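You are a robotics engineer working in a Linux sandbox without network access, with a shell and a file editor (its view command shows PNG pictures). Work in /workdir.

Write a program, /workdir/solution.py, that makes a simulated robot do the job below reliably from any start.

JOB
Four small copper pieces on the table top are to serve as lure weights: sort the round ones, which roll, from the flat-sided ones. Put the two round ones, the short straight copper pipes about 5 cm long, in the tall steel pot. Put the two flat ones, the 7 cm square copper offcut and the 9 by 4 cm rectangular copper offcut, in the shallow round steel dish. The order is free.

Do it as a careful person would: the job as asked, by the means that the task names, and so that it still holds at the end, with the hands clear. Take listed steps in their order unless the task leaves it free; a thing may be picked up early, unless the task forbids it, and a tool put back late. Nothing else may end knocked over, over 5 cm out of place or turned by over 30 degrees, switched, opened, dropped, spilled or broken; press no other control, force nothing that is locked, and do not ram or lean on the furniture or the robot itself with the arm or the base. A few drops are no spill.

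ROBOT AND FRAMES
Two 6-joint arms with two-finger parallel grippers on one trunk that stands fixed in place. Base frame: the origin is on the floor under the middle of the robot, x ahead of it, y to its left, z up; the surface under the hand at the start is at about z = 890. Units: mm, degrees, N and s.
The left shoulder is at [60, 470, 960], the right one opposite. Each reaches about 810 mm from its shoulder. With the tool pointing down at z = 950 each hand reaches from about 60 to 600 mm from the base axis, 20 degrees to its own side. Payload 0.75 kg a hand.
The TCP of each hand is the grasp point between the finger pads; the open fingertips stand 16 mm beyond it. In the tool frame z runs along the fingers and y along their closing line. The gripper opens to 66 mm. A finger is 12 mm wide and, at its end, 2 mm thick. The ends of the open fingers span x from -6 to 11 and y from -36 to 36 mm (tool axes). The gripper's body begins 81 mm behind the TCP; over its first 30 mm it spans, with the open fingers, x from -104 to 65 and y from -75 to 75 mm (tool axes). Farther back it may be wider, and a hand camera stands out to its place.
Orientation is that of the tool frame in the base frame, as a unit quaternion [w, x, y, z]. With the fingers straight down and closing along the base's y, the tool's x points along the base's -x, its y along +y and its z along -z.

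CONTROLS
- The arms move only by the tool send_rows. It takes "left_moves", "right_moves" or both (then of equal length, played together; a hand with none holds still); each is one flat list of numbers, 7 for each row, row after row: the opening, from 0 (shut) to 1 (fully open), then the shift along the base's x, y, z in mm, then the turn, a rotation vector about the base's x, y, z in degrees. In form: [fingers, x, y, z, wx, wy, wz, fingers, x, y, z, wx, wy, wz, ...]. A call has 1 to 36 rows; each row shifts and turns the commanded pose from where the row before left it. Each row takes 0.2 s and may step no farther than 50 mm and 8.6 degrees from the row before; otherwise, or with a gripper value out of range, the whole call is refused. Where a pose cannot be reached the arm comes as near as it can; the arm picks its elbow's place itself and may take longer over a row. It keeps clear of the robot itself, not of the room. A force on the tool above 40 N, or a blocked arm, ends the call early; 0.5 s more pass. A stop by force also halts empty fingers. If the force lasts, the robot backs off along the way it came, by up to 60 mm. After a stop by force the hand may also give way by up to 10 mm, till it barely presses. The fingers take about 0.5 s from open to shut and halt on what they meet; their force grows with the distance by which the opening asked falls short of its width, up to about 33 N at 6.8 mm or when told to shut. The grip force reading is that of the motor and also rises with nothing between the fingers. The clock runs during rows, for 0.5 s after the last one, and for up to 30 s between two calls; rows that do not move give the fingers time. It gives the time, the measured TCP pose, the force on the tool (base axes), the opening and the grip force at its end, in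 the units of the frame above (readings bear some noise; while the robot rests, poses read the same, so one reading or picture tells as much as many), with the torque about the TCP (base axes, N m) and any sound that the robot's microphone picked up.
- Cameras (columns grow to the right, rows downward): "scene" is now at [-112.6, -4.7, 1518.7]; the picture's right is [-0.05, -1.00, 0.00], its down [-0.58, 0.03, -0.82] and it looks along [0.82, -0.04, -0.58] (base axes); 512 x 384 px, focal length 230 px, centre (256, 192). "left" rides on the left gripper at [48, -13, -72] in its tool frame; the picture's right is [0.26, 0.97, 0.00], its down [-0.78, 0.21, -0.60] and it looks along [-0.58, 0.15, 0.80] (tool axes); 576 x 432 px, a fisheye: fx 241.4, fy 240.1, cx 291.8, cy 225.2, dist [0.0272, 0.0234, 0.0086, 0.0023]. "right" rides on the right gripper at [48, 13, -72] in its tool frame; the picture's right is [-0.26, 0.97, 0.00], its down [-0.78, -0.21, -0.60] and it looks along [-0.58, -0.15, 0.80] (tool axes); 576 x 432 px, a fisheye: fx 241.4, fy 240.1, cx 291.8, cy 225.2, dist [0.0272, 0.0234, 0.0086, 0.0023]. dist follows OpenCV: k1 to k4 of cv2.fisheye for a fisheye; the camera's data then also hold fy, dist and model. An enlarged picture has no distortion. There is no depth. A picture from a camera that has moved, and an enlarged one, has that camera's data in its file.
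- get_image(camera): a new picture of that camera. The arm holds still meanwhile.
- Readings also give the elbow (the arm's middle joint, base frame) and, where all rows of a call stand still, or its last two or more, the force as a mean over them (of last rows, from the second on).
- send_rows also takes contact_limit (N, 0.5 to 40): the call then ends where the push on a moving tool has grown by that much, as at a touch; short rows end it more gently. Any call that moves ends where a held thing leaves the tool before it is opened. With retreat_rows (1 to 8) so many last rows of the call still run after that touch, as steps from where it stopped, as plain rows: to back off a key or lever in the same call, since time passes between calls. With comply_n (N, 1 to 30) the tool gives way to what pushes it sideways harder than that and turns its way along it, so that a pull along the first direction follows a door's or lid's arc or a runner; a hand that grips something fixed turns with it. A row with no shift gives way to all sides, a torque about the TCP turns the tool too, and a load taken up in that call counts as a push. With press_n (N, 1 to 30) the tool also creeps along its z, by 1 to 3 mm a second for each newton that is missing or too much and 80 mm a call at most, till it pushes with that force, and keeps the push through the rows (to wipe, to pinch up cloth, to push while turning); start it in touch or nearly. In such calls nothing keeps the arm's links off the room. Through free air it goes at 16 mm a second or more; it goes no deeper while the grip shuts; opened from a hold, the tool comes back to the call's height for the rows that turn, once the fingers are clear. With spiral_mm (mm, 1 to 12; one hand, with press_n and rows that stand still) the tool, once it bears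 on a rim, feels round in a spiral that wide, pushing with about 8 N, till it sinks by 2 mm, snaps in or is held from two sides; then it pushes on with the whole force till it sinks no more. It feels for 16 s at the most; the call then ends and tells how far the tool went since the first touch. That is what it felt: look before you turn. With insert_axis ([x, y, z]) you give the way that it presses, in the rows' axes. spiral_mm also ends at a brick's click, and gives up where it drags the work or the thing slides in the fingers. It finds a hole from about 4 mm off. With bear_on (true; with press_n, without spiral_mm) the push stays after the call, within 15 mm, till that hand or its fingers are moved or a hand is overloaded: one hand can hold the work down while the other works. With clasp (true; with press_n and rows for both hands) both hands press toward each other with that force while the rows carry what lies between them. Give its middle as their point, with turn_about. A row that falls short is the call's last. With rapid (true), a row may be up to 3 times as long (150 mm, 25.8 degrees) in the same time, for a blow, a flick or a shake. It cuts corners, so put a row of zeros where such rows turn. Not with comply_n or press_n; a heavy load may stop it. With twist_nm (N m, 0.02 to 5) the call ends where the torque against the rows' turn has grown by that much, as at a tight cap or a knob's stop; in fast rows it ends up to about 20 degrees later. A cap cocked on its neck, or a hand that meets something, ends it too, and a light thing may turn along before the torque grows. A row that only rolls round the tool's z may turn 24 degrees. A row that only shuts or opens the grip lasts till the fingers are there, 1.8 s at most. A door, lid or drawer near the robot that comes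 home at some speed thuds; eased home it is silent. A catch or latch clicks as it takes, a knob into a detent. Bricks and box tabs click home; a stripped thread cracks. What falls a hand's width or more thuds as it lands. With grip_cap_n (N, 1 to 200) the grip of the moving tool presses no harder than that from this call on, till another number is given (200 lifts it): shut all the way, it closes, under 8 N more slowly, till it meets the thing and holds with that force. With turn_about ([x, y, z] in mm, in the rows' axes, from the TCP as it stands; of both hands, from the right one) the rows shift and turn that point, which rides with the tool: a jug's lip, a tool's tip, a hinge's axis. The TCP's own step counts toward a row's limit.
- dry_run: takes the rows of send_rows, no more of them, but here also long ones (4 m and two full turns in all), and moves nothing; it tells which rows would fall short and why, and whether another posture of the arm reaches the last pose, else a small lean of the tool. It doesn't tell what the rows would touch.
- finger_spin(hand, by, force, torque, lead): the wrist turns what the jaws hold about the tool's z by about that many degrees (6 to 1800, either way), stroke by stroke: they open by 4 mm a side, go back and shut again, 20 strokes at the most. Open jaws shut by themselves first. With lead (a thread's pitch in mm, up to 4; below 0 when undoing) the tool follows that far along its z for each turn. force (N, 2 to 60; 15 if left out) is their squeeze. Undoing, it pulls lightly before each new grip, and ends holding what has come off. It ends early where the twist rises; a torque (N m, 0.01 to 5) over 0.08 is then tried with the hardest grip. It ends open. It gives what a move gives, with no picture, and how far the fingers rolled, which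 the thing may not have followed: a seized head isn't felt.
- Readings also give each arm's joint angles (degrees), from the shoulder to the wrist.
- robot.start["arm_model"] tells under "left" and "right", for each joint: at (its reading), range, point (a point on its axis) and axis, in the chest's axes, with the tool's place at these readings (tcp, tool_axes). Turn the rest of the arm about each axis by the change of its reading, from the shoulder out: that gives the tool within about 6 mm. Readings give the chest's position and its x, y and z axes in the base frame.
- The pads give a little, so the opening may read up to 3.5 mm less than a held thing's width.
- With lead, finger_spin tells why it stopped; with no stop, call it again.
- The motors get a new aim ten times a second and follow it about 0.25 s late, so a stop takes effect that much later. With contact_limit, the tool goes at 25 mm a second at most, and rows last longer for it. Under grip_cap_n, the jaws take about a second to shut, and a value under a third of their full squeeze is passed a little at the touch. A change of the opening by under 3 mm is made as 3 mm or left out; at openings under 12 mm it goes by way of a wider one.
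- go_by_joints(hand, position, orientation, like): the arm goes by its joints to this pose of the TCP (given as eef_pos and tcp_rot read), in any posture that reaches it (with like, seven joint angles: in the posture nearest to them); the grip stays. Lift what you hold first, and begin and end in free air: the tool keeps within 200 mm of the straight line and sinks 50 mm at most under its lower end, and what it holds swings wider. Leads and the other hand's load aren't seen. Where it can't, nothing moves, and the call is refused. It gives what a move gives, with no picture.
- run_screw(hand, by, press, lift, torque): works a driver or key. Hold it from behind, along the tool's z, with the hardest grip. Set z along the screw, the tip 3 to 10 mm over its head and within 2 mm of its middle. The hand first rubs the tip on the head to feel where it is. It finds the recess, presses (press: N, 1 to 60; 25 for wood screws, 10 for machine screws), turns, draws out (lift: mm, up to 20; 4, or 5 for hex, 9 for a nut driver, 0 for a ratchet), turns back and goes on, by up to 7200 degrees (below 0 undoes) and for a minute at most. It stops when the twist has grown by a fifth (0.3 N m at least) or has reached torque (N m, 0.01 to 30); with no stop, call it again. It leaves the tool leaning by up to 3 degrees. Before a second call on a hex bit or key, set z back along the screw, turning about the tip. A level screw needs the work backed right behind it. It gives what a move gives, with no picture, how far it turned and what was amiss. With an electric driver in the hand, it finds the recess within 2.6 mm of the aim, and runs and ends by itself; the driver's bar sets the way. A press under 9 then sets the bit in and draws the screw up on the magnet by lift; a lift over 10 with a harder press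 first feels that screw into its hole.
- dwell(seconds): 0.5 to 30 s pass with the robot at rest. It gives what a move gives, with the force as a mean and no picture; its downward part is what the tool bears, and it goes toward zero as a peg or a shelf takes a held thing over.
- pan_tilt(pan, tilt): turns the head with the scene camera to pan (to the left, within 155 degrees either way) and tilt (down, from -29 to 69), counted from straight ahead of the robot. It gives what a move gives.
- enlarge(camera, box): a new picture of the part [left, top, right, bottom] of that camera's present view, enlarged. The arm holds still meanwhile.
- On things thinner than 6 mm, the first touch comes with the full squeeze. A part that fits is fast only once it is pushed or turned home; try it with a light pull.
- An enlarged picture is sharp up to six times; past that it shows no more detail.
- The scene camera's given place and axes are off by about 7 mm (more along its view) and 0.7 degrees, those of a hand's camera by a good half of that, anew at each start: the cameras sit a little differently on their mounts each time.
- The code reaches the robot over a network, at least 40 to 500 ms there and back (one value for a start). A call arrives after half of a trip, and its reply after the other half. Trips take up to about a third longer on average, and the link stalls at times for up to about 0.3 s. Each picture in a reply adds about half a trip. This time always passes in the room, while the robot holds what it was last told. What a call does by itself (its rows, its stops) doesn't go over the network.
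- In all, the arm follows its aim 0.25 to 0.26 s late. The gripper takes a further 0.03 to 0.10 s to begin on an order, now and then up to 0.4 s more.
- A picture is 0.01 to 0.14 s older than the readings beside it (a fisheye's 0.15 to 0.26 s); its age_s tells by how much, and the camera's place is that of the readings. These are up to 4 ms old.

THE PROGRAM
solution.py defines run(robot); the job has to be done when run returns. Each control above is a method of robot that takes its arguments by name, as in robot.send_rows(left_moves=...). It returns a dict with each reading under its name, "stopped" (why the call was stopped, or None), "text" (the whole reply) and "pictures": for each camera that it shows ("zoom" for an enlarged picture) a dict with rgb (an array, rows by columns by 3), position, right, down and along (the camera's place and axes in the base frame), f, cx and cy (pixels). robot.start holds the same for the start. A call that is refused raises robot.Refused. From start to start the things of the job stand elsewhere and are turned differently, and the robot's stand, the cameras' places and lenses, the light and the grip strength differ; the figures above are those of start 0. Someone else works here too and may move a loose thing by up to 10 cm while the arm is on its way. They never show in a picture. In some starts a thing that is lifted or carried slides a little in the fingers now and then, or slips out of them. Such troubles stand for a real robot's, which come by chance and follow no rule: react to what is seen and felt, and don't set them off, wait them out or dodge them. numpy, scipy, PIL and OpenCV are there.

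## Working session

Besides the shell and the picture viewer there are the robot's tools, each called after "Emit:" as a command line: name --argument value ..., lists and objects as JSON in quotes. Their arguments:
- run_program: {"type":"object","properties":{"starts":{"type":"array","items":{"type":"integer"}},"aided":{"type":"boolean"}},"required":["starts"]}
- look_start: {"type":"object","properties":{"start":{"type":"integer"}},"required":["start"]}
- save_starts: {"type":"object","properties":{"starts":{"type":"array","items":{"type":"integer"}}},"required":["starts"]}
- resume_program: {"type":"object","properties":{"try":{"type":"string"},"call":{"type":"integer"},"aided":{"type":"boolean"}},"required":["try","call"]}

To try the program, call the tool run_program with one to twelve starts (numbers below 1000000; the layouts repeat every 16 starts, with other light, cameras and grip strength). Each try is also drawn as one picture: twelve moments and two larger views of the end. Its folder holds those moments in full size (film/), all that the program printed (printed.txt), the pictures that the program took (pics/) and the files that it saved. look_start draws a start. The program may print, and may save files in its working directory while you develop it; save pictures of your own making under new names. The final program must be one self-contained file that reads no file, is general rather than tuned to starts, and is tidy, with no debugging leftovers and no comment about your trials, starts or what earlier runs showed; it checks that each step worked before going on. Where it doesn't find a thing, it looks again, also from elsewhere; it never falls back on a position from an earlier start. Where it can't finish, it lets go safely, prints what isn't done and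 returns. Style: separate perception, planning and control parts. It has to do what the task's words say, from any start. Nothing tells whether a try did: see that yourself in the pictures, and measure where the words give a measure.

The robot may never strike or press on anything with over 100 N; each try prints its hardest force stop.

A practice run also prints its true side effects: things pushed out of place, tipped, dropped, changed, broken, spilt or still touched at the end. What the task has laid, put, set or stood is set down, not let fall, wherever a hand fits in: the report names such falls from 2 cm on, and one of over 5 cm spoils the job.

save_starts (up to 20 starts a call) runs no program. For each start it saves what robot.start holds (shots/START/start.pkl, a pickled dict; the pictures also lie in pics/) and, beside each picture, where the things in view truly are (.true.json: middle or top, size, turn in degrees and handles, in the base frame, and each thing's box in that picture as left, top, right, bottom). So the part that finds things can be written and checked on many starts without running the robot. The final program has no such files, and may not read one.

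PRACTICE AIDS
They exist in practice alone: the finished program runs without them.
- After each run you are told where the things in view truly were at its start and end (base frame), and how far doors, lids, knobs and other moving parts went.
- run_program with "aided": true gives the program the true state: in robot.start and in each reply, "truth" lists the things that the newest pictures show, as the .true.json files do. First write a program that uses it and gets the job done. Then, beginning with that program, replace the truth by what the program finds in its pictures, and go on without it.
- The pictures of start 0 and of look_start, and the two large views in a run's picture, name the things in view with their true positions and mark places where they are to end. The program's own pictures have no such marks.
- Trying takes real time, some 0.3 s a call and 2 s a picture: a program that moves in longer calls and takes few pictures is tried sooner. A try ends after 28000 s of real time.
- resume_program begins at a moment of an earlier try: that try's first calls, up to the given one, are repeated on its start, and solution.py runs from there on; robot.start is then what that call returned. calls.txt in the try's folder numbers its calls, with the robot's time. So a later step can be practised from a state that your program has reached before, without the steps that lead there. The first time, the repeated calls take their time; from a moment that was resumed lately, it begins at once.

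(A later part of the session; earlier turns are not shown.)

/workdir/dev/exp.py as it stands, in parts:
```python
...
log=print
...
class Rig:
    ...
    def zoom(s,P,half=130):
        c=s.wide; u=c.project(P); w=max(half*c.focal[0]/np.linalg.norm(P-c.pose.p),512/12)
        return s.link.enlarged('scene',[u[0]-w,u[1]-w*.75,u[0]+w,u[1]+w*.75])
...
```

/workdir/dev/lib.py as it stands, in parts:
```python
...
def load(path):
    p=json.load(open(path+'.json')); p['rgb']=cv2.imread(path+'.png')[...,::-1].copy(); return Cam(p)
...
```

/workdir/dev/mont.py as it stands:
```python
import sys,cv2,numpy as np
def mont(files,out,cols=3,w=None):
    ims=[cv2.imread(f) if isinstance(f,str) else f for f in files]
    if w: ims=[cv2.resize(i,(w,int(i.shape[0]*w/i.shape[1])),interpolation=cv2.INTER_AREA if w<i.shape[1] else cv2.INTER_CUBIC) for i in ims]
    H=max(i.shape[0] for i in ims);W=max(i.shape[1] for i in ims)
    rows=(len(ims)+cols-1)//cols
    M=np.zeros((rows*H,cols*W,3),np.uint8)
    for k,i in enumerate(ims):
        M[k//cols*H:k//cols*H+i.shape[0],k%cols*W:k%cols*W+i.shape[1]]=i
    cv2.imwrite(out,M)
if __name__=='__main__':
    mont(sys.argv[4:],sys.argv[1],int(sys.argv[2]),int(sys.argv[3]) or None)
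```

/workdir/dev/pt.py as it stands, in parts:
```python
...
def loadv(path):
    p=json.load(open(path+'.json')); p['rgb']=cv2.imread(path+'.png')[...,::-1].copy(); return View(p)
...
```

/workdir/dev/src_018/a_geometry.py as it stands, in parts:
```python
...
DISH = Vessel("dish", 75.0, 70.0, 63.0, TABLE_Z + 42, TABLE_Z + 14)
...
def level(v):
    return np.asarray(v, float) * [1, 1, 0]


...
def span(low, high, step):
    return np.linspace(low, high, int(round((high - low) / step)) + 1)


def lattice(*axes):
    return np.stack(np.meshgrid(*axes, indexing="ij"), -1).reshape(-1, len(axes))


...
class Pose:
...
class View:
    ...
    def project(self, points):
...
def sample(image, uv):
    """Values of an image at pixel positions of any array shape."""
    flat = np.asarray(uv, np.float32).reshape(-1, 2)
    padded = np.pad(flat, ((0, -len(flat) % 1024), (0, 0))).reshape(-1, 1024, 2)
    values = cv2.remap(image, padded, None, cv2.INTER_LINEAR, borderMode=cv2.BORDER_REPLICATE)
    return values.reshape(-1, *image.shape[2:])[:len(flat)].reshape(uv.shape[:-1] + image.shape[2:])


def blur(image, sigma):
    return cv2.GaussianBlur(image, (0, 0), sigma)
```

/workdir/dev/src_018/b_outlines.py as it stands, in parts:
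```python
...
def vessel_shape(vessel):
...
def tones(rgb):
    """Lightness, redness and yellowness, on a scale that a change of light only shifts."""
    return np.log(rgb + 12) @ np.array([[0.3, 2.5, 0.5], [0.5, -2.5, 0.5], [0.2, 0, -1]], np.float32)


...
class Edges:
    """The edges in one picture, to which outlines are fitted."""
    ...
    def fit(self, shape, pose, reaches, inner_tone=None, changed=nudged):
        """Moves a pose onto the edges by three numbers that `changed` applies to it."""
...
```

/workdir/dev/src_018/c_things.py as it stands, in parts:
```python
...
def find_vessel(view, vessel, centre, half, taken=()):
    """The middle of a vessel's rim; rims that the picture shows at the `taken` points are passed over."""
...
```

View /workdir/dev/a.png

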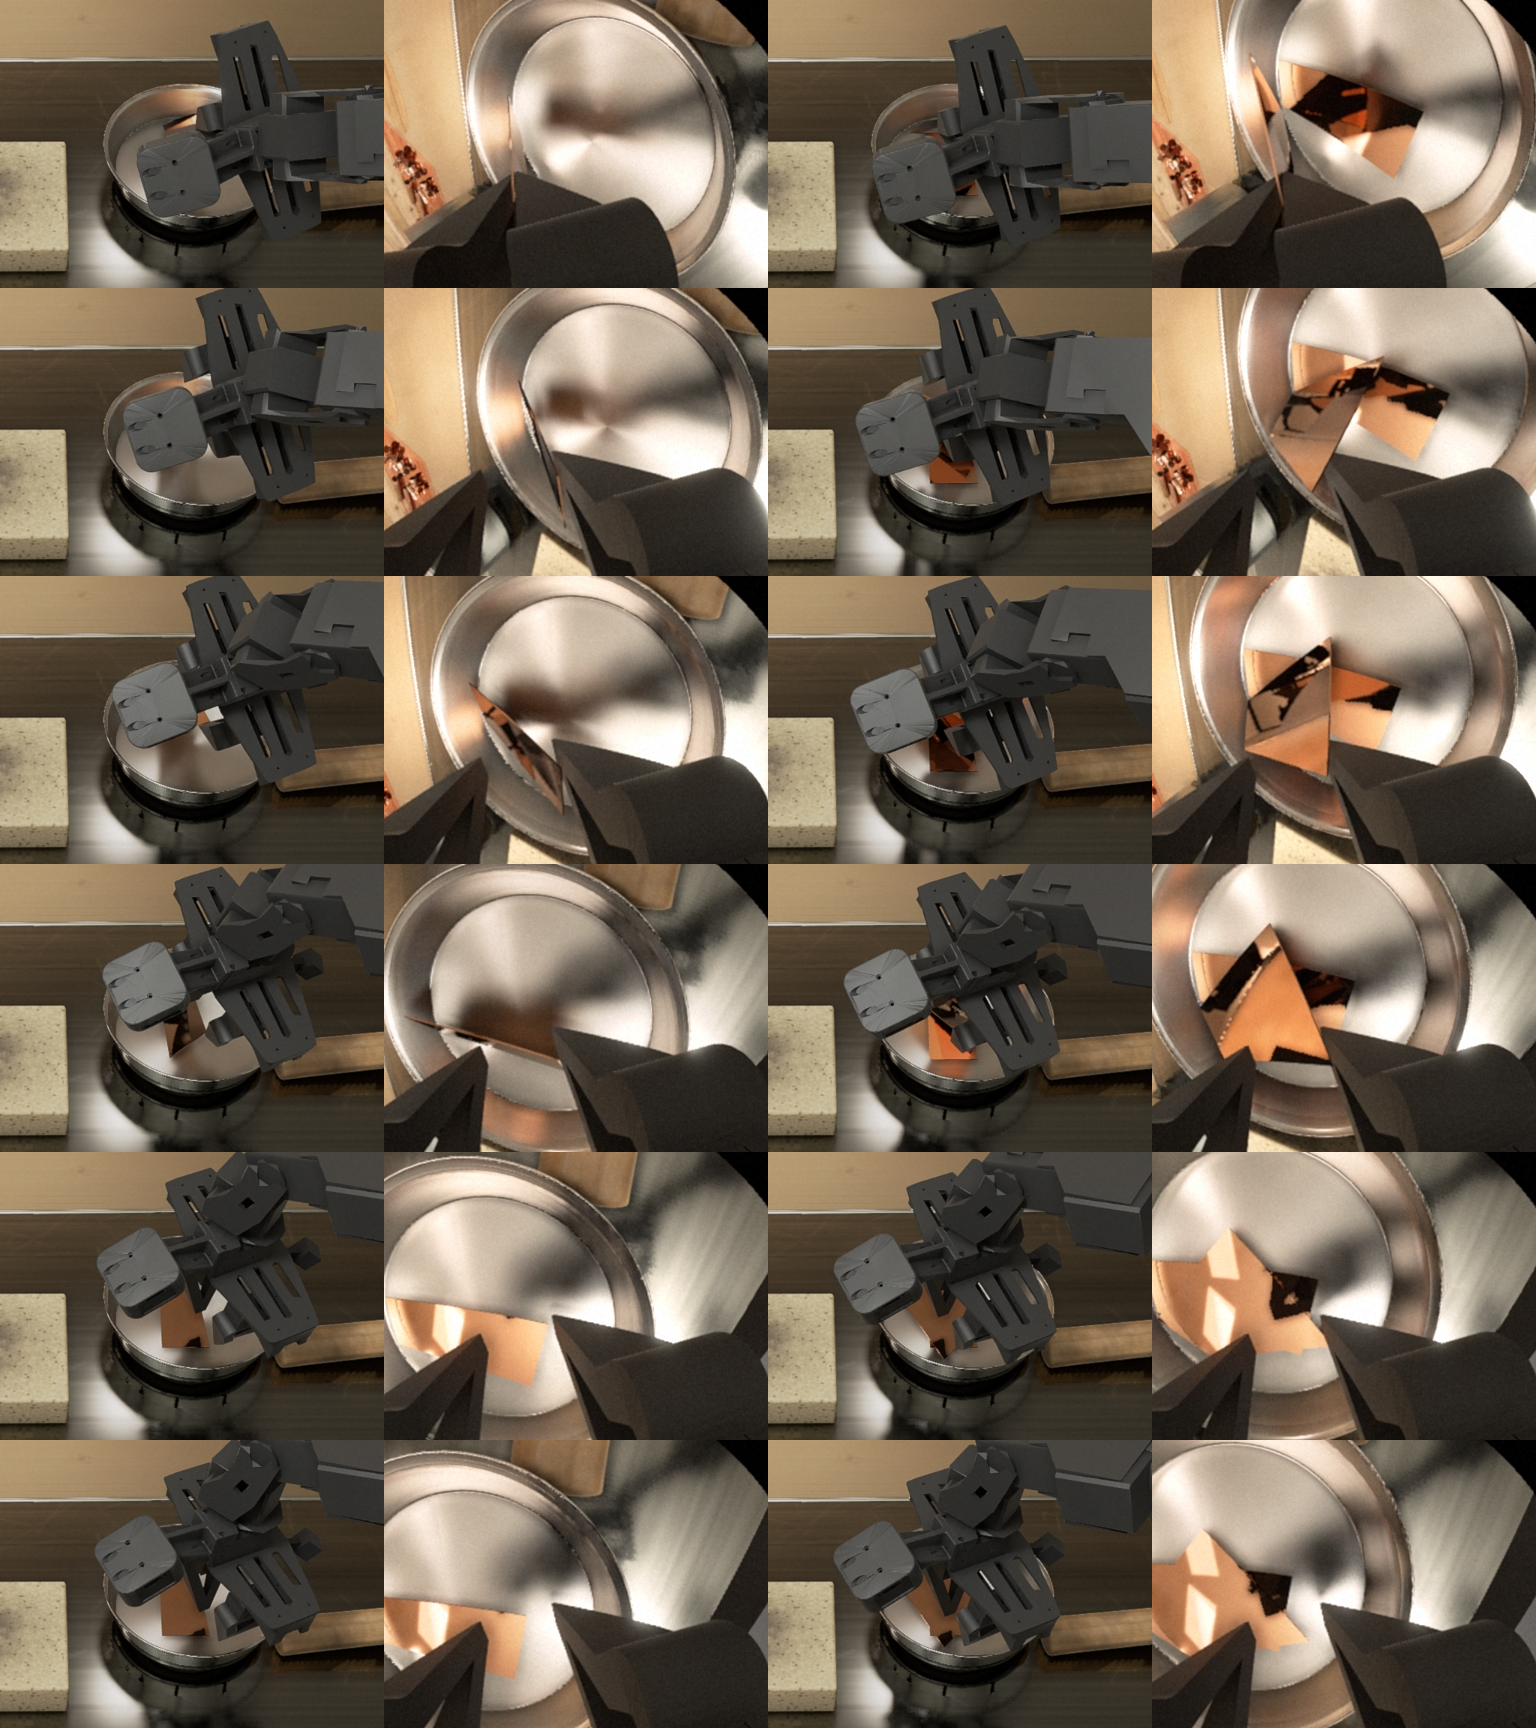

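```bash
cd /workdir && grep -n -B14 -A14 "Trouble" runs/018_start55/log.txt | cut -c1-220; cat dev/sm.py; ls runs | tail -30
```

```text
40- 54   at right [ 531.3  -92.9 1031.2] q [38. 36. 40.  5. 83. -1.] F [2.5, 2.6, 5.2]
41- 54   load 14.5 31.1 24.2
42- 55   rim pot [ 1.7 -1.5 -2.7]
43- 57   in pot [542.  -86.8 959.3] [-1.6  0.3  0.5] F [-20.6, -17.9, -6.5]
44- 57   load 14.5 31.2 24.2
45- 61   at right [ 295.7 -400.1 1127.5] q [ 15. -24.  98.   2. 103.  16.] F [10.0, 3.2, 7.7]
46- 66   sheet square offcut 1.48 [335.9 102.5 923. ] -115
47- 66   sheet rectangular offcut 1.44 [298.8 -49.8 923. ] -3
48- 66 survey brick [323.7  44.4 922. ] -89.7 pot [ 536.5  -90.1 1005. ] dish [ 364.9 -175.9  932. ] []
49- 66   series 1 cost 59
50- 66 SHIFT 2 right rectangular offcut [298.8 -49.8 923. ] -> [280.9 -51.8 923. ] -2
51- 67   at right [353.3 -43.1 961.1] q [ 56.  31.  60.   3.  88. -40.] F [-13.6, -20.5, -6.3]
52- 68   fix [ 0.4  0.8 -0.1] [ 0.2 -0.   0.2]
53- 68   sight 0.95 [17.4 24.9  0. ] -0.0
54: 68 Trouble: the rectangular offcut is not where it was
55- 69   at right [ 298.1 -401.4 1127.2] q [ 16. -23.  97.   1. 104.  16.] F [10.7, 3.9, 7.6]
56- 73   sheet square offcut 1.48 [335.9 102.5 923. ] -115
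57- 73   sheet rectangular offcut 1.47 [315.4 -24.5 923. ] -3
58- 73 survey brick [323.7  44.4 922. ] -89.7 pot [ 536.5  -90.1 1005. ] dish [ 364.9 -175.9  932. ] []
59- 73   series 1 cost 71
60- 73 SHIFT 3 right rectangular offcut [315.4 -24.5 923. ] -> [281.5 -24.8 923. ] -13
61- 74   at right [366.7 -24.4 960. ] q [ 56.  38.  48.   4.  94. -39.] F [-15.5, -23.0, -7.6]
62- 75   fix [ 0.2  0.1 -0.1] [0.1 0.2 0. ]
63- 75   sight 0.89 [ 0.4 -0.3  0. ] 0.0
64- 76   at right [372.9 -23.8 977.3] q [ 56.  37.  47.   2.  94. -40.] F [5.0, 7.7, -3.7]
65- 82   reach miss 1.3 [-1.3  0.  -0.1] F [16.4, 25.0, 3.7]
66- 83   landed [ 0.4 -0.1 -1.9] F [8.8, 13.9, 19.2]
67- 84   pressed [ 4.   0.6 -0. ] F [14.0, 20.1, 4.7]
68- 85   pressed [ 0.7  0.9 -1.5] F [10.7, 16.2, 2.1]
"""python3 sm.py NNN : compact summary of the runs with that number"""
import sys,glob,re,os
for d in sorted(glob.glob('/workdir/runs/%s_*'%sys.argv[1]),key=lambda d:int(d.split('start')[1])):
    L=open(d+'/log.txt').read().split('\n'); print('==',os.path.basename(d),'layout',int(d.split('start')[1])%16)
    for l in L:
        if re.search(sys.argv[2] if len(sys.argv)>2 else r'Trouble|TEXT|not sighted|no fix|None$|left:|Error|File',l): print('  ',l[:190])
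010_start19
010_start25
010_start28
010_start29
010_start30
010_start31
011_start36
012_start36
013_start32
013_start33
013_start38
013_start45
014_start38
015_start38
016_start38
017_start36
017_start37
017_start38
017_start49
018_start50
018_start51
018_start55
018_start56
018_start57
018_start58
018_start59
018_start60
018_start62
018_start63
019_start50
```

```bash
cd /workdir && cat dev/lib.py dev/pt.py dev/kp.py dev/ed.py dev/resumed.py; ls runs/018_start56/pics | tr '\n' ' '; cat runs/018_start56/pics/$(ls runs/018_start56/pics | grep zoom.json | tail -1); sed -n 1,12p runs/018_start56/calls.txt | cut -c1-200
```

```text
import numpy as np, cv2, json, pickle
from scipy.spatial.transform import Rotation as Rot
np.set_printoptions(precision=1,suppress=True,linewidth=160)
def unit(v): v=np.asarray(v,float); return v/np.linalg.norm(v)
def quatR(q): return Rot.from_quat([q[1],q[2],q[3],q[0]]).as_matrix()
def Rquat(R): q=Rot.from_matrix(R).as_quat(); return [float(q[3]),float(q[0]),float(q[1]),float(q[2])]
def rv(R): return np.degrees(Rot.from_matrix(R).as_rotvec())
def rot(v): return Rot.from_rotvec(np.radians(np.asarray(v,float))).as_matrix()
def frame(z,y):
    z=unit(z); y=np.asarray(y,float); y=unit(y-z*(y@z)); return np.column_stack([np.cross(y,z),y,z])
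DOWN=frame([0,0,-1],[0,1,0])
class Cam:
    def __init__(s,p):
        s.pos=np.array(p['position'],float)
        R=np.column_stack([p['right'],p['down'],p['along']]); u,_,vt=np.linalg.svd(R); s.R=u@vt
        s.f=p['f']; s.fy=p.get('fy',p['f']); s.cx=p['cx']; s.cy=p['cy']; s.dist=np.array(p['dist']) if 'dist' in p else None
        s.rgb=p.get('rgb')
    def project(s,P):
        c=(np.asarray(P,float)-s.pos)@s.R
        if s.dist is None: x=c[...,0]/c[...,2]; y=c[...,1]/c[...,2]
        else:
            r=np.hypot(c[...,0],c[...,1])+1e-9; t=np.arctan2(r,c[...,2]); k=s.dist; t2=t*t
            d=t*(1+t2*(k[0]+t2*(k[1]+t2*(k[2]+t2*k[3])))); x=c[...,0]*d/r; y=c[...,1]*d/r
        return np.stack([s.f*x+s.cx,s.fy*y+s.cy],-1)
    def ray(s,uv):
        uv=np.asarray(uv,float); x=(uv[...,0]-s.cx)/s.f; y=(uv[...,1]-s.cy)/s.fy
        if s.dist is None: c=np.stack([x,y,np.ones_like(x)],-1)
        else:
            d=np.hypot(x,y)+1e-9; t=d.copy(); k=s.dist
            for _ in range(12):
                t2=t*t; t=t-(t*(1+t2*(k[0]+t2*(k[1]+t2*(k[2]+t2*k[3]))))-d)/(1+t2*(3*k[0]+t2*(5*k[1]+t2*(7*k[2]+t2*9*k[3]))))
            c=np.stack([x/d*np.sin(t),y/d*np.sin(t),np.cos(t)],-1)
        c=c@s.R.T; return c/np.linalg.norm(c,axis=-1,keepdims=True)
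    def onz(s,uv,z):
        r=s.ray(uv); return s.pos+r*((z-s.pos[2])/r[...,2])[...,None]
def load(path):
    p=json.load(open(path+'.json')); p['rgb']=cv2.imread(path+'.png')[...,::-1].copy(); return Cam(p)
class Bot:
    def __init__(s,robot): s.r=robot; s.last=robot.start; s.grip={'left':1.,'right':1.}; s.log=[]
    def pose(s,h): return np.array(s.last[h+'_eef_pos']),quatR(s.last[h+'_tcp_rot'])
    def call(s,name,**k):
        r=getattr(s.r,name)(**k)
        if 'left_eef_pos' in r: s.last=r
        s.log.append((name,k,{a:b for a,b in r.items() if a!='pictures'}))
        return r
    def shift(s,h,d,w=(0,0,0),grip=None,step=35,astep=7,hold=0,**k):
        d=np.asarray(d,float); w=np.asarray(w,float)
        if grip is not None: s.grip[h]=grip
        n=max(1,int(np.ceil(max(np.linalg.norm(d)/step,np.linalg.norm(w)/astep))))
        rows=[[s.grip[h],*(d/n),*(w/n)]]*n+[[s.grip[h],0,0,0,0,0,0]]*hold
        for i in range(0,len(rows),36):
            r=s.call('send_rows',**{h+'_moves':[float(v) for row in rows[i:i+36] for v in row]},**k)
            if r['stopped']: print('STOP',r['stopped']); break
        return r
    def go(s,h,p,R,it=1,**k):
        for _ in range(it):
            p0,R0=s.pose(h); r=s.shift(h,np.asarray(p)-p0,rv(R@R0.T),**k)
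        return r
    def show(s,h,tag='',p=None,R=None):
        p0,R0=s.pose(h); L=s.last
        print(tag,'t',L['time_s'],'pos',p0,*(['err',p0-p,rv(R0@R.T)] if p is not None else []),'F',L[h+'_contact_force'],'w',L[h+'_gripper_width'],L[h+'_grasp_force'],'q',L[h+'_joint angles'])
    def zoom(s,P,half):
        c=s.scene; u=c.project(P); d=np.linalg.norm(np.asarray(P)-c.pos); w=max(half*c.f/d,512/12)
        return Cam(s.call('enlarge',camera='scene',box=[float(u[0]-w),float(u[1]-w*.75),float(u[0]+w),float(u[1]+w*.75)])['pictures']['zoom'])
    def head(s,pan,tilt):
        s.call('pan_tilt',pan=pan,tilt=tilt); s.scene=s.img('scene')
    def img(s,c): return Cam(s.call('get_image',camera=c)['pictures'][c])
    def save(s): pickle.dump(s.log,open('log.pkl','wb'))
class Kin:
    J=[0,1,3,4,5,6]
    def __init__(s,start,h):
        m=start['arm_model'][h]; C=np.array(start['chest axes']).T; o=np.array(start['chest position'])
        s.at=np.array(m['at'])[s.J]; s.range=np.array(m['range'])[s.J]
        s.pt=np.array(m['point'])[s.J]@C.T+o; s.ax=np.array([unit(a) for a in np.array(m['axis'])[s.J]@C.T])
        s.tcp=C@np.array(m['tcp'])+o; R=C@np.array(m['tool_axes']).T; u,_,vt=np.linalg.svd(R); s.R=u@vt
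    def fk(s,q,jac=False):
        R=np.eye(3); t=np.zeros(3); A=[];P=[]
        Rs=Rot.from_rotvec(s.ax*np.radians(np.asarray(q)-s.at)[:,None]).as_matrix()
        for a,p,r in zip(s.ax,s.pt,Rs):
            A.append(R@a);P.append(R@p+t); t=t+R@(p-r@p); R=R@r
        p=R@s.tcp+t; Rt=R@s.R
        if not jac: return p,Rt
        A=np.array(A);P=np.array(P)
        return p,Rt,np.vstack([np.cross(A,p-P).T*np.pi/180,A.T])
    def ik(s,p,R,q):
        q=np.array(q,float); W=np.array([1,1,1,3,3,3.])
        for _ in range(60):
            p0,R0,J=s.fk(q,True); e=np.r_[p-p0,rv(R@R0.T)]*W; J=J*W[:,None]
            if np.abs(e).max()<.01: break
            d=np.linalg.solve(J.T@J+.01*np.eye(6),J.T@e); q+=d*min(1,15/np.abs(d).max())
        return q,np.abs(e).max()
import sys,time,os; sys.path.insert(0,'/workdir/dev')
from exp import *
from mont import mont
def data():
    for f in sorted(glob.glob('/workdir/data/*.pkl'),key=lambda f:int(os.path.basename(f)[:-4])):
        yield int(os.path.basename(f)[:-4]),pickle.load(open(f,'rb'))
def draw(view,items,img=None,k=2):
    im=cv2.resize(view.rgb.astype(np.uint8)[...,::-1],None,fx=k,fy=k,interpolation=cv2.INTER_CUBIC) if img is None else img
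    for shape,pose,col in items:
        for u in view.project(outline_of(shape,pose,view)[0]): cv2.circle(im,tuple(int(v) for v in np.round((u+.5)*k-.5)),1,col,-1)
    return im
def tpose(t,z,dy=0): return Pose(np.array([*t['centre'][:2],z],float),spin(t['yaw']+dy))
import json
def loadv(path):
    p=json.load(open(path+'.json')); p['rgb']=cv2.imread(path+'.png')[...,::-1].copy(); return View(p)
P=lambda d:Pose(d['p'],d['R'])
LAY=pickle.load(open('/workdir/dev/layouts.pkl','rb'))
if __name__=='__main__':
  for s,D in data():
    T=D['truth']; v=View(D['wide']); t0=time.time(); out=[s]
    for shape,z,yaws,n in((brick_shape,BRICK_Z,span(0,175,5),'firebrick'),(vessel_shape(POT),POT.rim_z,[0],'steel quench pot'),(vessel_shape(DISH),DISH.rim_z,[0],'steel parts dish')):
        ps=search_level(v,shape,np.array([480,0,z]),(380,520),3.,yaws,4,25); E=Edges(v)
        ps=[E.fit(shape,p,(2,1.5)) for p in ps]
        out+=[n[-4:],ps[0].p[:2]-T[n]['centre'][:2],[round(float(E.support(shape,p).mean()),2) for p in ps]]
    print(*out,round(time.time()-t0,1))
from pt import *
def loadk(f):
    d,*rest=pickle.load(open(f,'rb')); v=View.__new__(View); v.__dict__.update(d); v.pose=Pose(*d['pose']); v.rgb=d['rgb'].astype(np.float32); v.blind=d['blind'].astype(np.float32); return v,*rest
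def sub(f,a,b):
    f='/workdir/src/'+f; s=open(f).read(); assert s.count(a)>=1,(f,a); open(f,'w').write(s.replace(a,b,1))

import pickle
def resumed(robot):
    st=pickle.load(open('/workdir/shots/0/start.pkl','rb'))
    if 'arm_model' not in robot.start or not robot.start.get('pictures',{}).get('left'):
        r=robot.dwell(seconds=.5); s=dict(r); s['arm_model']=st['arm_model']
        s['pictures']={h:robot.get_image(camera=h)['pictures'][h] for h in('left','right')}
        robot.start=s
000_left.json 000_left.png 000_right.json 000_right.png 000_scene.json 000_scene.png 005_scene.json 005_scene.png 006_zoom.json 006_zoom.png 007_zoom.json 007_zoom.png 008_zoom.json 008_zoom.png 011_left.json 011_left.png 013_left.json 013_left.png 016_left.json 016_left.png 021_left.json 021_left.png 030_left.json 030_left.png 037_left.json 037_left.png 041_scene.json 041_scene.png 042_zoom.json 042_zoom.png 043_zoom.json 043_zoom.png 044_zoom.json 044_zoom.png 048_left.json 048_left.png 059_left.json 059_left.png 064_left.json 064_left.png 068_scene.json 068_scene.png 069_zoom.json 069_zoom.png 070_zoom.json 070_zoom.png 071_zoom.json 071_zoom.png 074_right.json 074_right.png 076_right.json 076_right.png 079_right.json 079_right.png 084_right.json 084_right.png 095_scene.json 095_scene.png 096_zoom.json 096_zoom.png 097_zoom.json 097_zoom.png 098_zoom.json 098_zoom.png 102_left.json 102_left.png 113_scene.json 113_scene.png 114_zoom.json 114_zoom.png 115_zoom.json 115_zoom.png 116_zoom.json 116_zoom.png 118_right.json 118_right.png 121_right.json 121_right.png 125_right.json 125_right.png 130_right.json 130_right.png 137_scene.json 137_scene.png 138_zoom.json 138_zoom.png 139_zoom.json 139_zoom.png 140_zoom.json 140_zoom.png 142_left.json 142_left.png 154_scene.json 154_scene.png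 155_zoom.json 155_zoom.png 156_zoom.json 156_zoom.png 157_zoom.json 157_zoom.png 159_left.json 159_left.png 174_scene.json 174_scene.png 175_zoom.json 175_zoom.png 176_zoom.json 176_zoom.png 177_zoom.json 177_zoom.png 179_right.json 179_right.png 182_right.json 182_right.png 187_right.json 187_right.png 198_right.json 198_right.png 205_zoom.json 205_zoom.png {"position": [-122.9, -0.0, 1498.7], "right": [-0.0002, -1.0, 0.0], "down": [-0.7443, 0.0002, -0.6679], "along": [0.6679, -0.0001, -0.7443], "f": 1436.8, "cx": -117.5, "cy": 150.6, "age_s": 0.12}1 2.3 s send_rows
2 5.8 s send_rows
3 7.3 s pan_tilt
4 7.7 s get_image
5 8.5 s enlarge
6 9.2 s enlarge
7 9.8 s enlarge
8 17.1 s send_rows
9 17.5 s get_image
10 21.4 s send_rows
11 21.8 s get_image
12 26.3 s send_rows
```

```bash
cd /workdir && cat dev/exp.py | head -20; cat > dev/d1.py <<'E'
from pt import *
import re
rows=[]
for d in sorted(glob.glob('/workdir/runs/018_*')):
    L=open(d+'/log.txt').read().split('\n')
    sv=[(int(l.split()[0]),l) for l in L if 'survey' in l]
    laid=[int(l.split()[0]) for l in L if ' laid ' in l]
    def dish(l): return np.array([float(v) for v in re.search(r'dish \[(.*?)\]',l).group(1).split()])
    zs=sorted(glob.glob(d+'/pics/*zoom.json'))
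    picks=[('%s/pics/%03d_zoom'%(d,n+1),l) for n,l in (sv[0],[s for s in sv if s[0]<laid[0]][-1],[s for s in sv if s[0]>laid[0]][0],sv[-1])]+[(zs[-1][:-5],sv[-1][1])]
    tiles=[];out=[]
    for f,l in picks:
        v=loadv(f); r=find_vessel(v,DISH,dish(l),(40,40)); r=Edges(v).fit(vessel_shape(DISH),Pose(r,np.eye(3)),(6,3,2)).p
        g=lattice(span(-70,70,1),span(-70,70,1),[0]).reshape(141,141,3)[::-1,::-1]
        uv=v.project(level(r)+Z*DISH.floor_z+g)
        im=sample(v.rgb,uv); T=sample(blur(tones(v.rgb),1),uv)
        tiles.append(np.hstack([im[...,::-1],np.repeat(np.clip((T[...,1:2])*120+40,0,255),3,-1)]))
        m=np.linalg.norm(g,axis=-1)<56
        out.append(np.percentile(T[m][:,1],[5,50,95]).round(2).tolist())
    print(d[-7:],out)
    rows.append(np.hstack(tiles))
cv2.imwrite('a.png',np.vstack(rows).astype(np.uint8))
E
cd dev && python3 d1.py
```

```text
import glob, pickle, sys
for f in sorted(glob.glob('/workdir/src/[a-z]*_*.py')): exec(compile(open(f).read(),f,'exec'))
np.set_printoptions(precision=1,suppress=True,linewidth=170)
log=print
DOWN=tool_axes(-Z,Y)
def truth(link):
    T={}
    for t in link.readings['truth']:
        if 'size' not in t or 'centre' not in t: continue
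        n=t['name']
        if n=='copper offcut': n='sq' if t['size'][0]==70 else 'rect'
        if n=='short copper pipe': n='p45' if t['size'][2]==45 else 'p46'
        T[n]=t
    return T
class Rig:
    def __init__(s,robot):
        s.link=Link(robot); s.arms={h:Arm(s.link,h) for h in('left','right')}; s.fix=None
        s.link.call('pan_tilt',pan=0,tilt=48)
        for h in s.arms: s.park(h)
        s.survey()Traceback (most recent call last):
  File "/workdir/dev/d1.py", line 13, in <module>
    v=loadv(f); r=find_vessel(v,DISH,dish(l),(40,40)); r=Edges(v).fit(vessel_shape(DISH),Pose(r,np.eye(3)),(6,3,2)).p
                                                         ~~~~~~~~~~~~^^^^^^^^^^^^^^^^^^^^^^^^^^^^^^^^^^^^^^^^^^^^^^
  File "/workdir/src/b_outlines.py", line 163, in fit
    outline = outline_of(shape, pose, self.view)
  File "/workdir/src/b_outlines.py", line 67, in outline_of
    points, tangents, outward = shape(pose.local(view.pose.p))
                                      ~~~~~~~~~~^^^^^^^^^^^^^
  File "/workdir/src/a_geometry.py", line 140, in local
    return (np.asarray(point) - self.p) @ self.R
            ~~~~~~~~~~~~~~~~~~^~~~~~~~
TypeError: unsupported operand type(s) for -: 'float' and 'NoneType'
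```

View /workdir/dev/a.png

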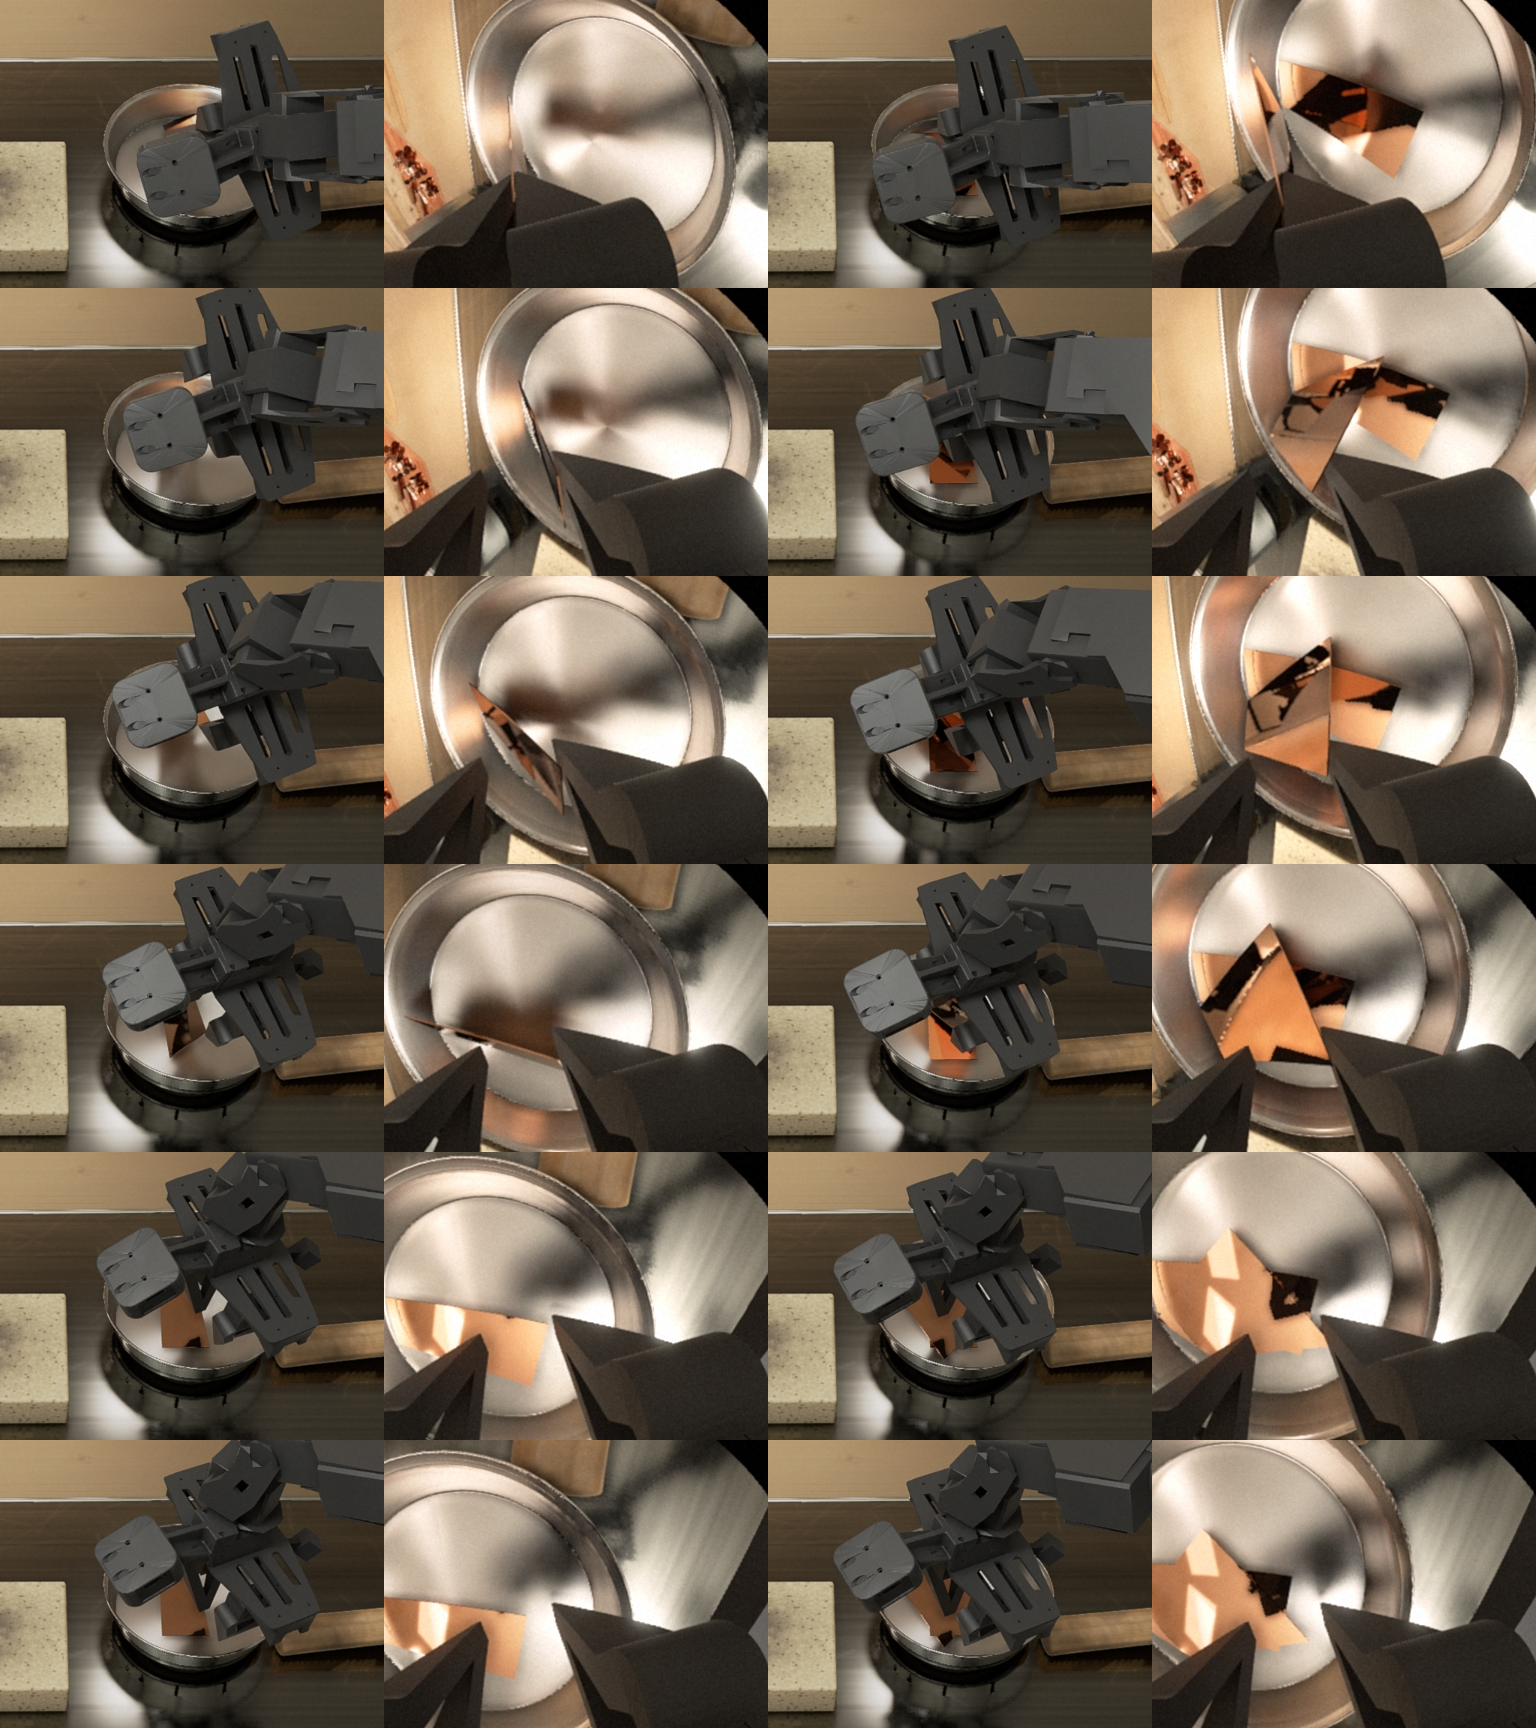

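```bash
cd /workdir/dev && sed -i 's/r=find_vessel(v,DISH,dish(l),(40,40)); r=Edges(v).fit(vessel_shape(DISH),Pose(r,np.eye(3)),(6,3,2)).p/r=search_level(v,vessel_shape(DISH),dish(l),(130,130),2.5,[0],1)[0]; r=Edges(v).fit(vessel_shape(DISH),r,(6,3,2)).p/' d1.py && python3 d1.py
```

```text
Traceback (most recent call last):
  File "/workdir/dev/d1.py", line 13, in <module>
    v=loadv(f); r=search_level(v,vessel_shape(DISH),dish(l),(130,130),2.5,[0],1)[0]; r=Edges(v).fit(vessel_shape(DISH),r,(6,3,2)).p
  File "/workdir/dev/pt.py", line 15, in loadv
    p=json.load(open(path+'.json')); p['rgb']=cv2.imread(path+'.png')[...,::-1].copy(); return View(p)
                ~~~~^^^^^^^^^^^^^^
FileNotFoundError: [Errno 2] No such file or directory: '/workdir/runs/018_start50/pics/084_zoom.json'
```

```bash
cd /workdir/dev && python3 - <<'E'
s=open('d1.py').read()
s=s.replace("picks=[('%s/pics/%03d_zoom'%(d,n+1),l) for n,l in (sv[0],[s for s in sv if s[0]<laid[0]][-1],[s for s in sv if s[0]>laid[0]][0],sv[-1])]","Zd=[z[:-5] for z in zs[2::3]]; k=sum(s[0]<laid[0] for s in sv); picks=[(Zd[i],sv[i][1]) for i in (0,k-1,k,len(sv)-1)]")
open('d1.py','w').write(s)
E
python3 d1.py
```

```text
start50 [[0.06, 0.2, 0.29], [0.06, 0.2, 0.29], [0.06, 0.26, 0.99], [0.06, 0.26, 0.99], [0.08, 0.43, 1.0]]
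start51 [[0.17, 0.3, 0.38], [0.17, 0.3, 0.39], [0.19, 0.37, 1.05], [0.19, 0.37, 1.06], [0.19, 0.4, 1.23]]
start55 [[-0.02, 0.17, 0.22], [-0.02, 0.17, 0.22], [-0.02, 0.2, 0.88], [-0.02, 0.2, 0.89], [-0.02, 0.22, 0.89]]
start56 [[0.19, 0.31, 0.37], [0.19, 0.31, 0.37], [0.18, 0.34, 1.06], [0.19, 0.34, 1.06], [0.18, 0.38, 1.26]]
start57 [[-0.18, 0.01, 0.1], [-0.18, 0.01, 0.1], [-0.18, 0.06, 0.78], [-0.18, 0.06, 0.78], [-0.18, 0.13, 0.77]]
start58 [[0.0, 0.14, 0.23], [0.0, 0.14, 0.24], [0.0, 0.21, 1.07], [0.0, 0.21, 1.07], [0.01, 0.25, 1.09]]
start59 [[0.07, 0.22, 0.32], [0.07, 0.22, 0.32], [0.07, 0.3, 1.13], [0.07, 0.3, 1.13], [0.08, 0.32, 1.14]]
start60 [[0.19, 0.33, 0.42], [0.19, 0.33, 0.42], [0.19, 0.39, 1.18], [0.19, 0.39, 1.18], [0.2, 0.43, 1.19]]
start62 [[0.1, 0.28, 0.37], [0.1, 0.28, 0.37], [0.1, 0.33, 1.16], [0.1, 0.33, 1.16], [0.13, 0.39, 1.17]]
start63 [[0.13, 0.21, 0.28], [0.13, 0.21, 0.28], [0.13, 0.23, 0.98], [0.13, 0.23, 0.98], [0.14, 0.3, 0.98]]
```

View /workdir/dev/a.png

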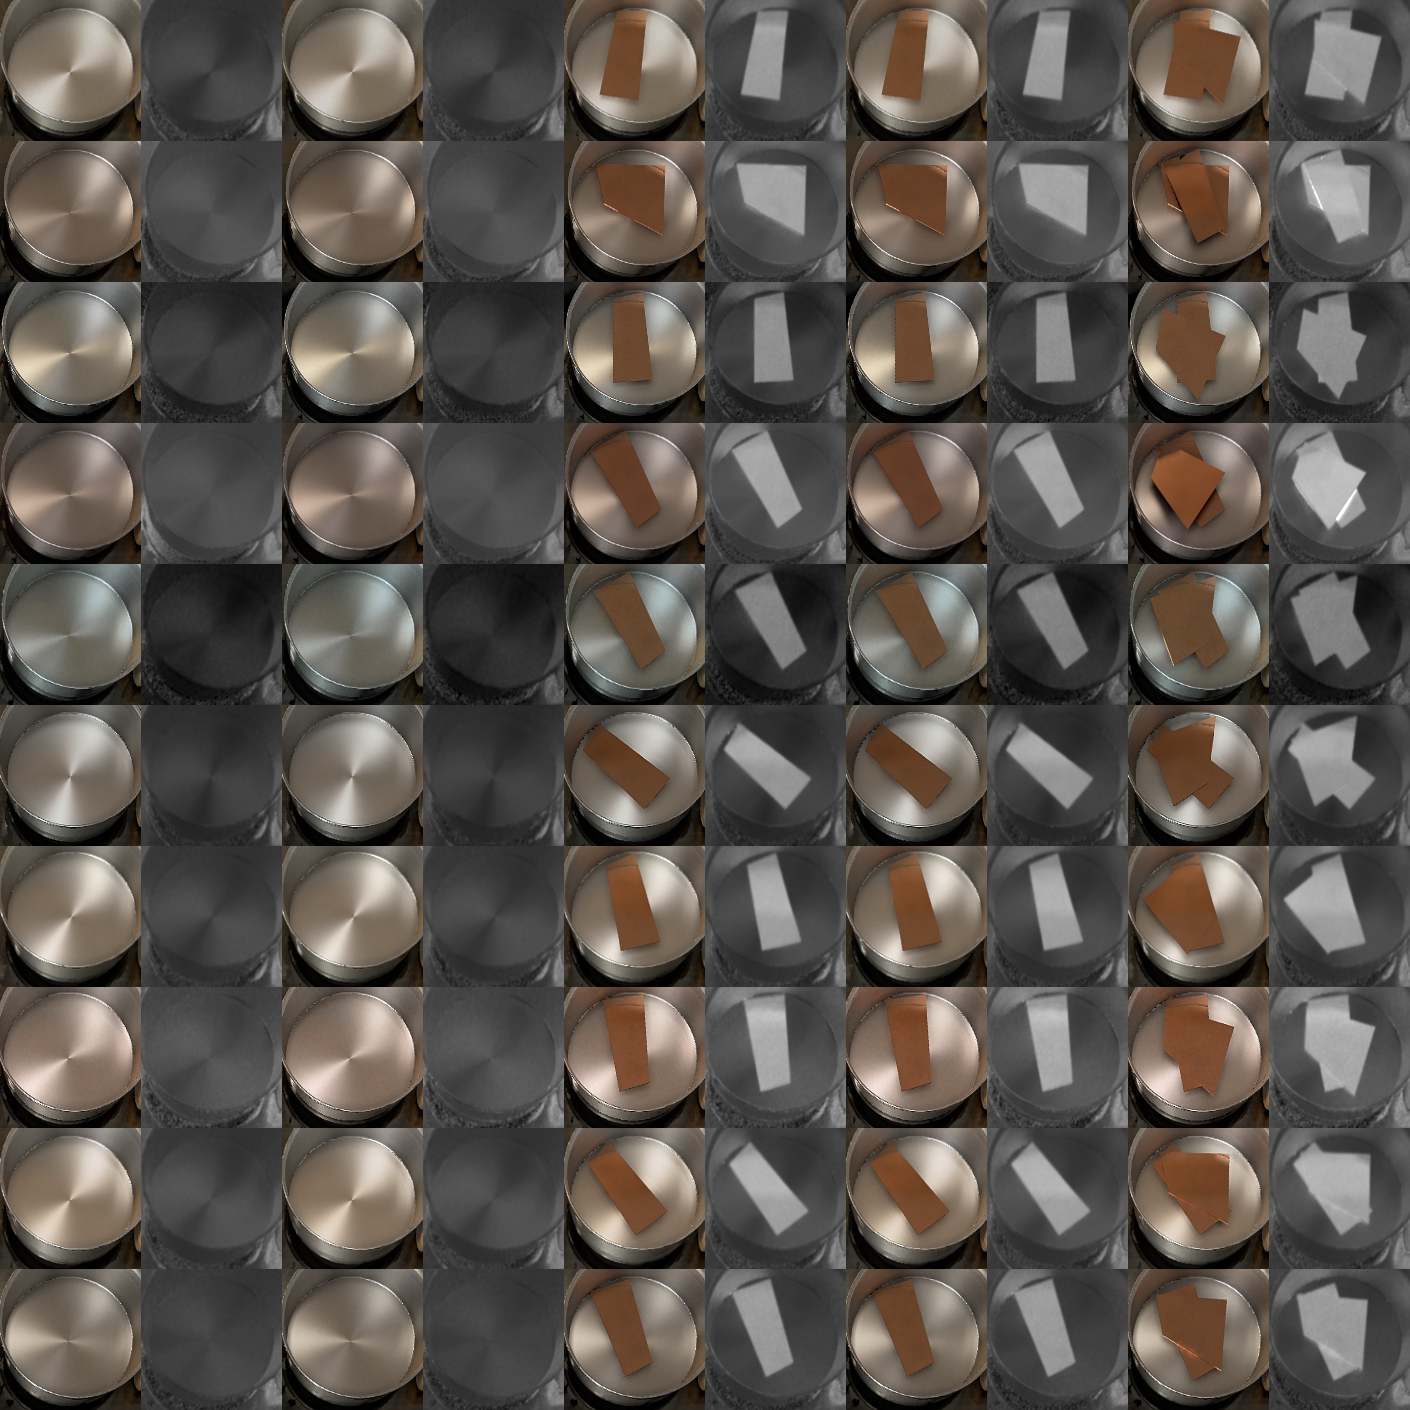

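```bash
cd /workdir && python3 -c "
import cv2,numpy as np
ims=[cv2.resize(cv2.imread('runs/018_start%d/pics/005_scene.png'%s),None,fx=1.5,fy=1.5,interpolation=cv2.INTER_CUBIC) for s in (50,55,56,62)]
cv2.imwrite('dev/a.png',np.vstack([np.hstack(ims[:2]),np.hstack(ims[2:])]))"; python3 - <<'E'
import pickle
L=pickle.load(open('/workdir/dev/layouts.pkl','rb'))
k=list(L)[0] if isinstance(L,dict) else 0
print(type(L),L[k])
E
```

```text
<class 'dict'> {'p45': {'centre': [413.0, 125.0, 930.0], 'size': [15.0, 15.0, 45.0], 'yaw': -162.0}, 'steel quench pot': {'centre': [614.0, -32.0, 948.0], 'size': [138.0, 135.0, 115.0], 'yaw': -146.0}, 'p46': {'centre': [363.0, 8.0, 930.0], 'size': [15.0, 15.0, 46.0], 'yaw': 77.0}, 'rect': {'centre': [363.0, 18.0, 922.0], 'size': [90.0, 40.0, 1.0], 'yaw': 167.0}, 'sq': {'centre': [404.0, 120.0, 922.0], 'size': [70.0, 70.0, 1.0], 'yaw': -162.0}, 'firebrick': {'centre': [390.0, 44.0, 906.0], 'size': [229.0, 114.0, 32.0], 'yaw': -90.0}, 'steel parts dish': {'centre': [430.0, -176.0, 911.0], 'size': [150.0, 146.0, 42.0], 'yaw': -90.0}}
```

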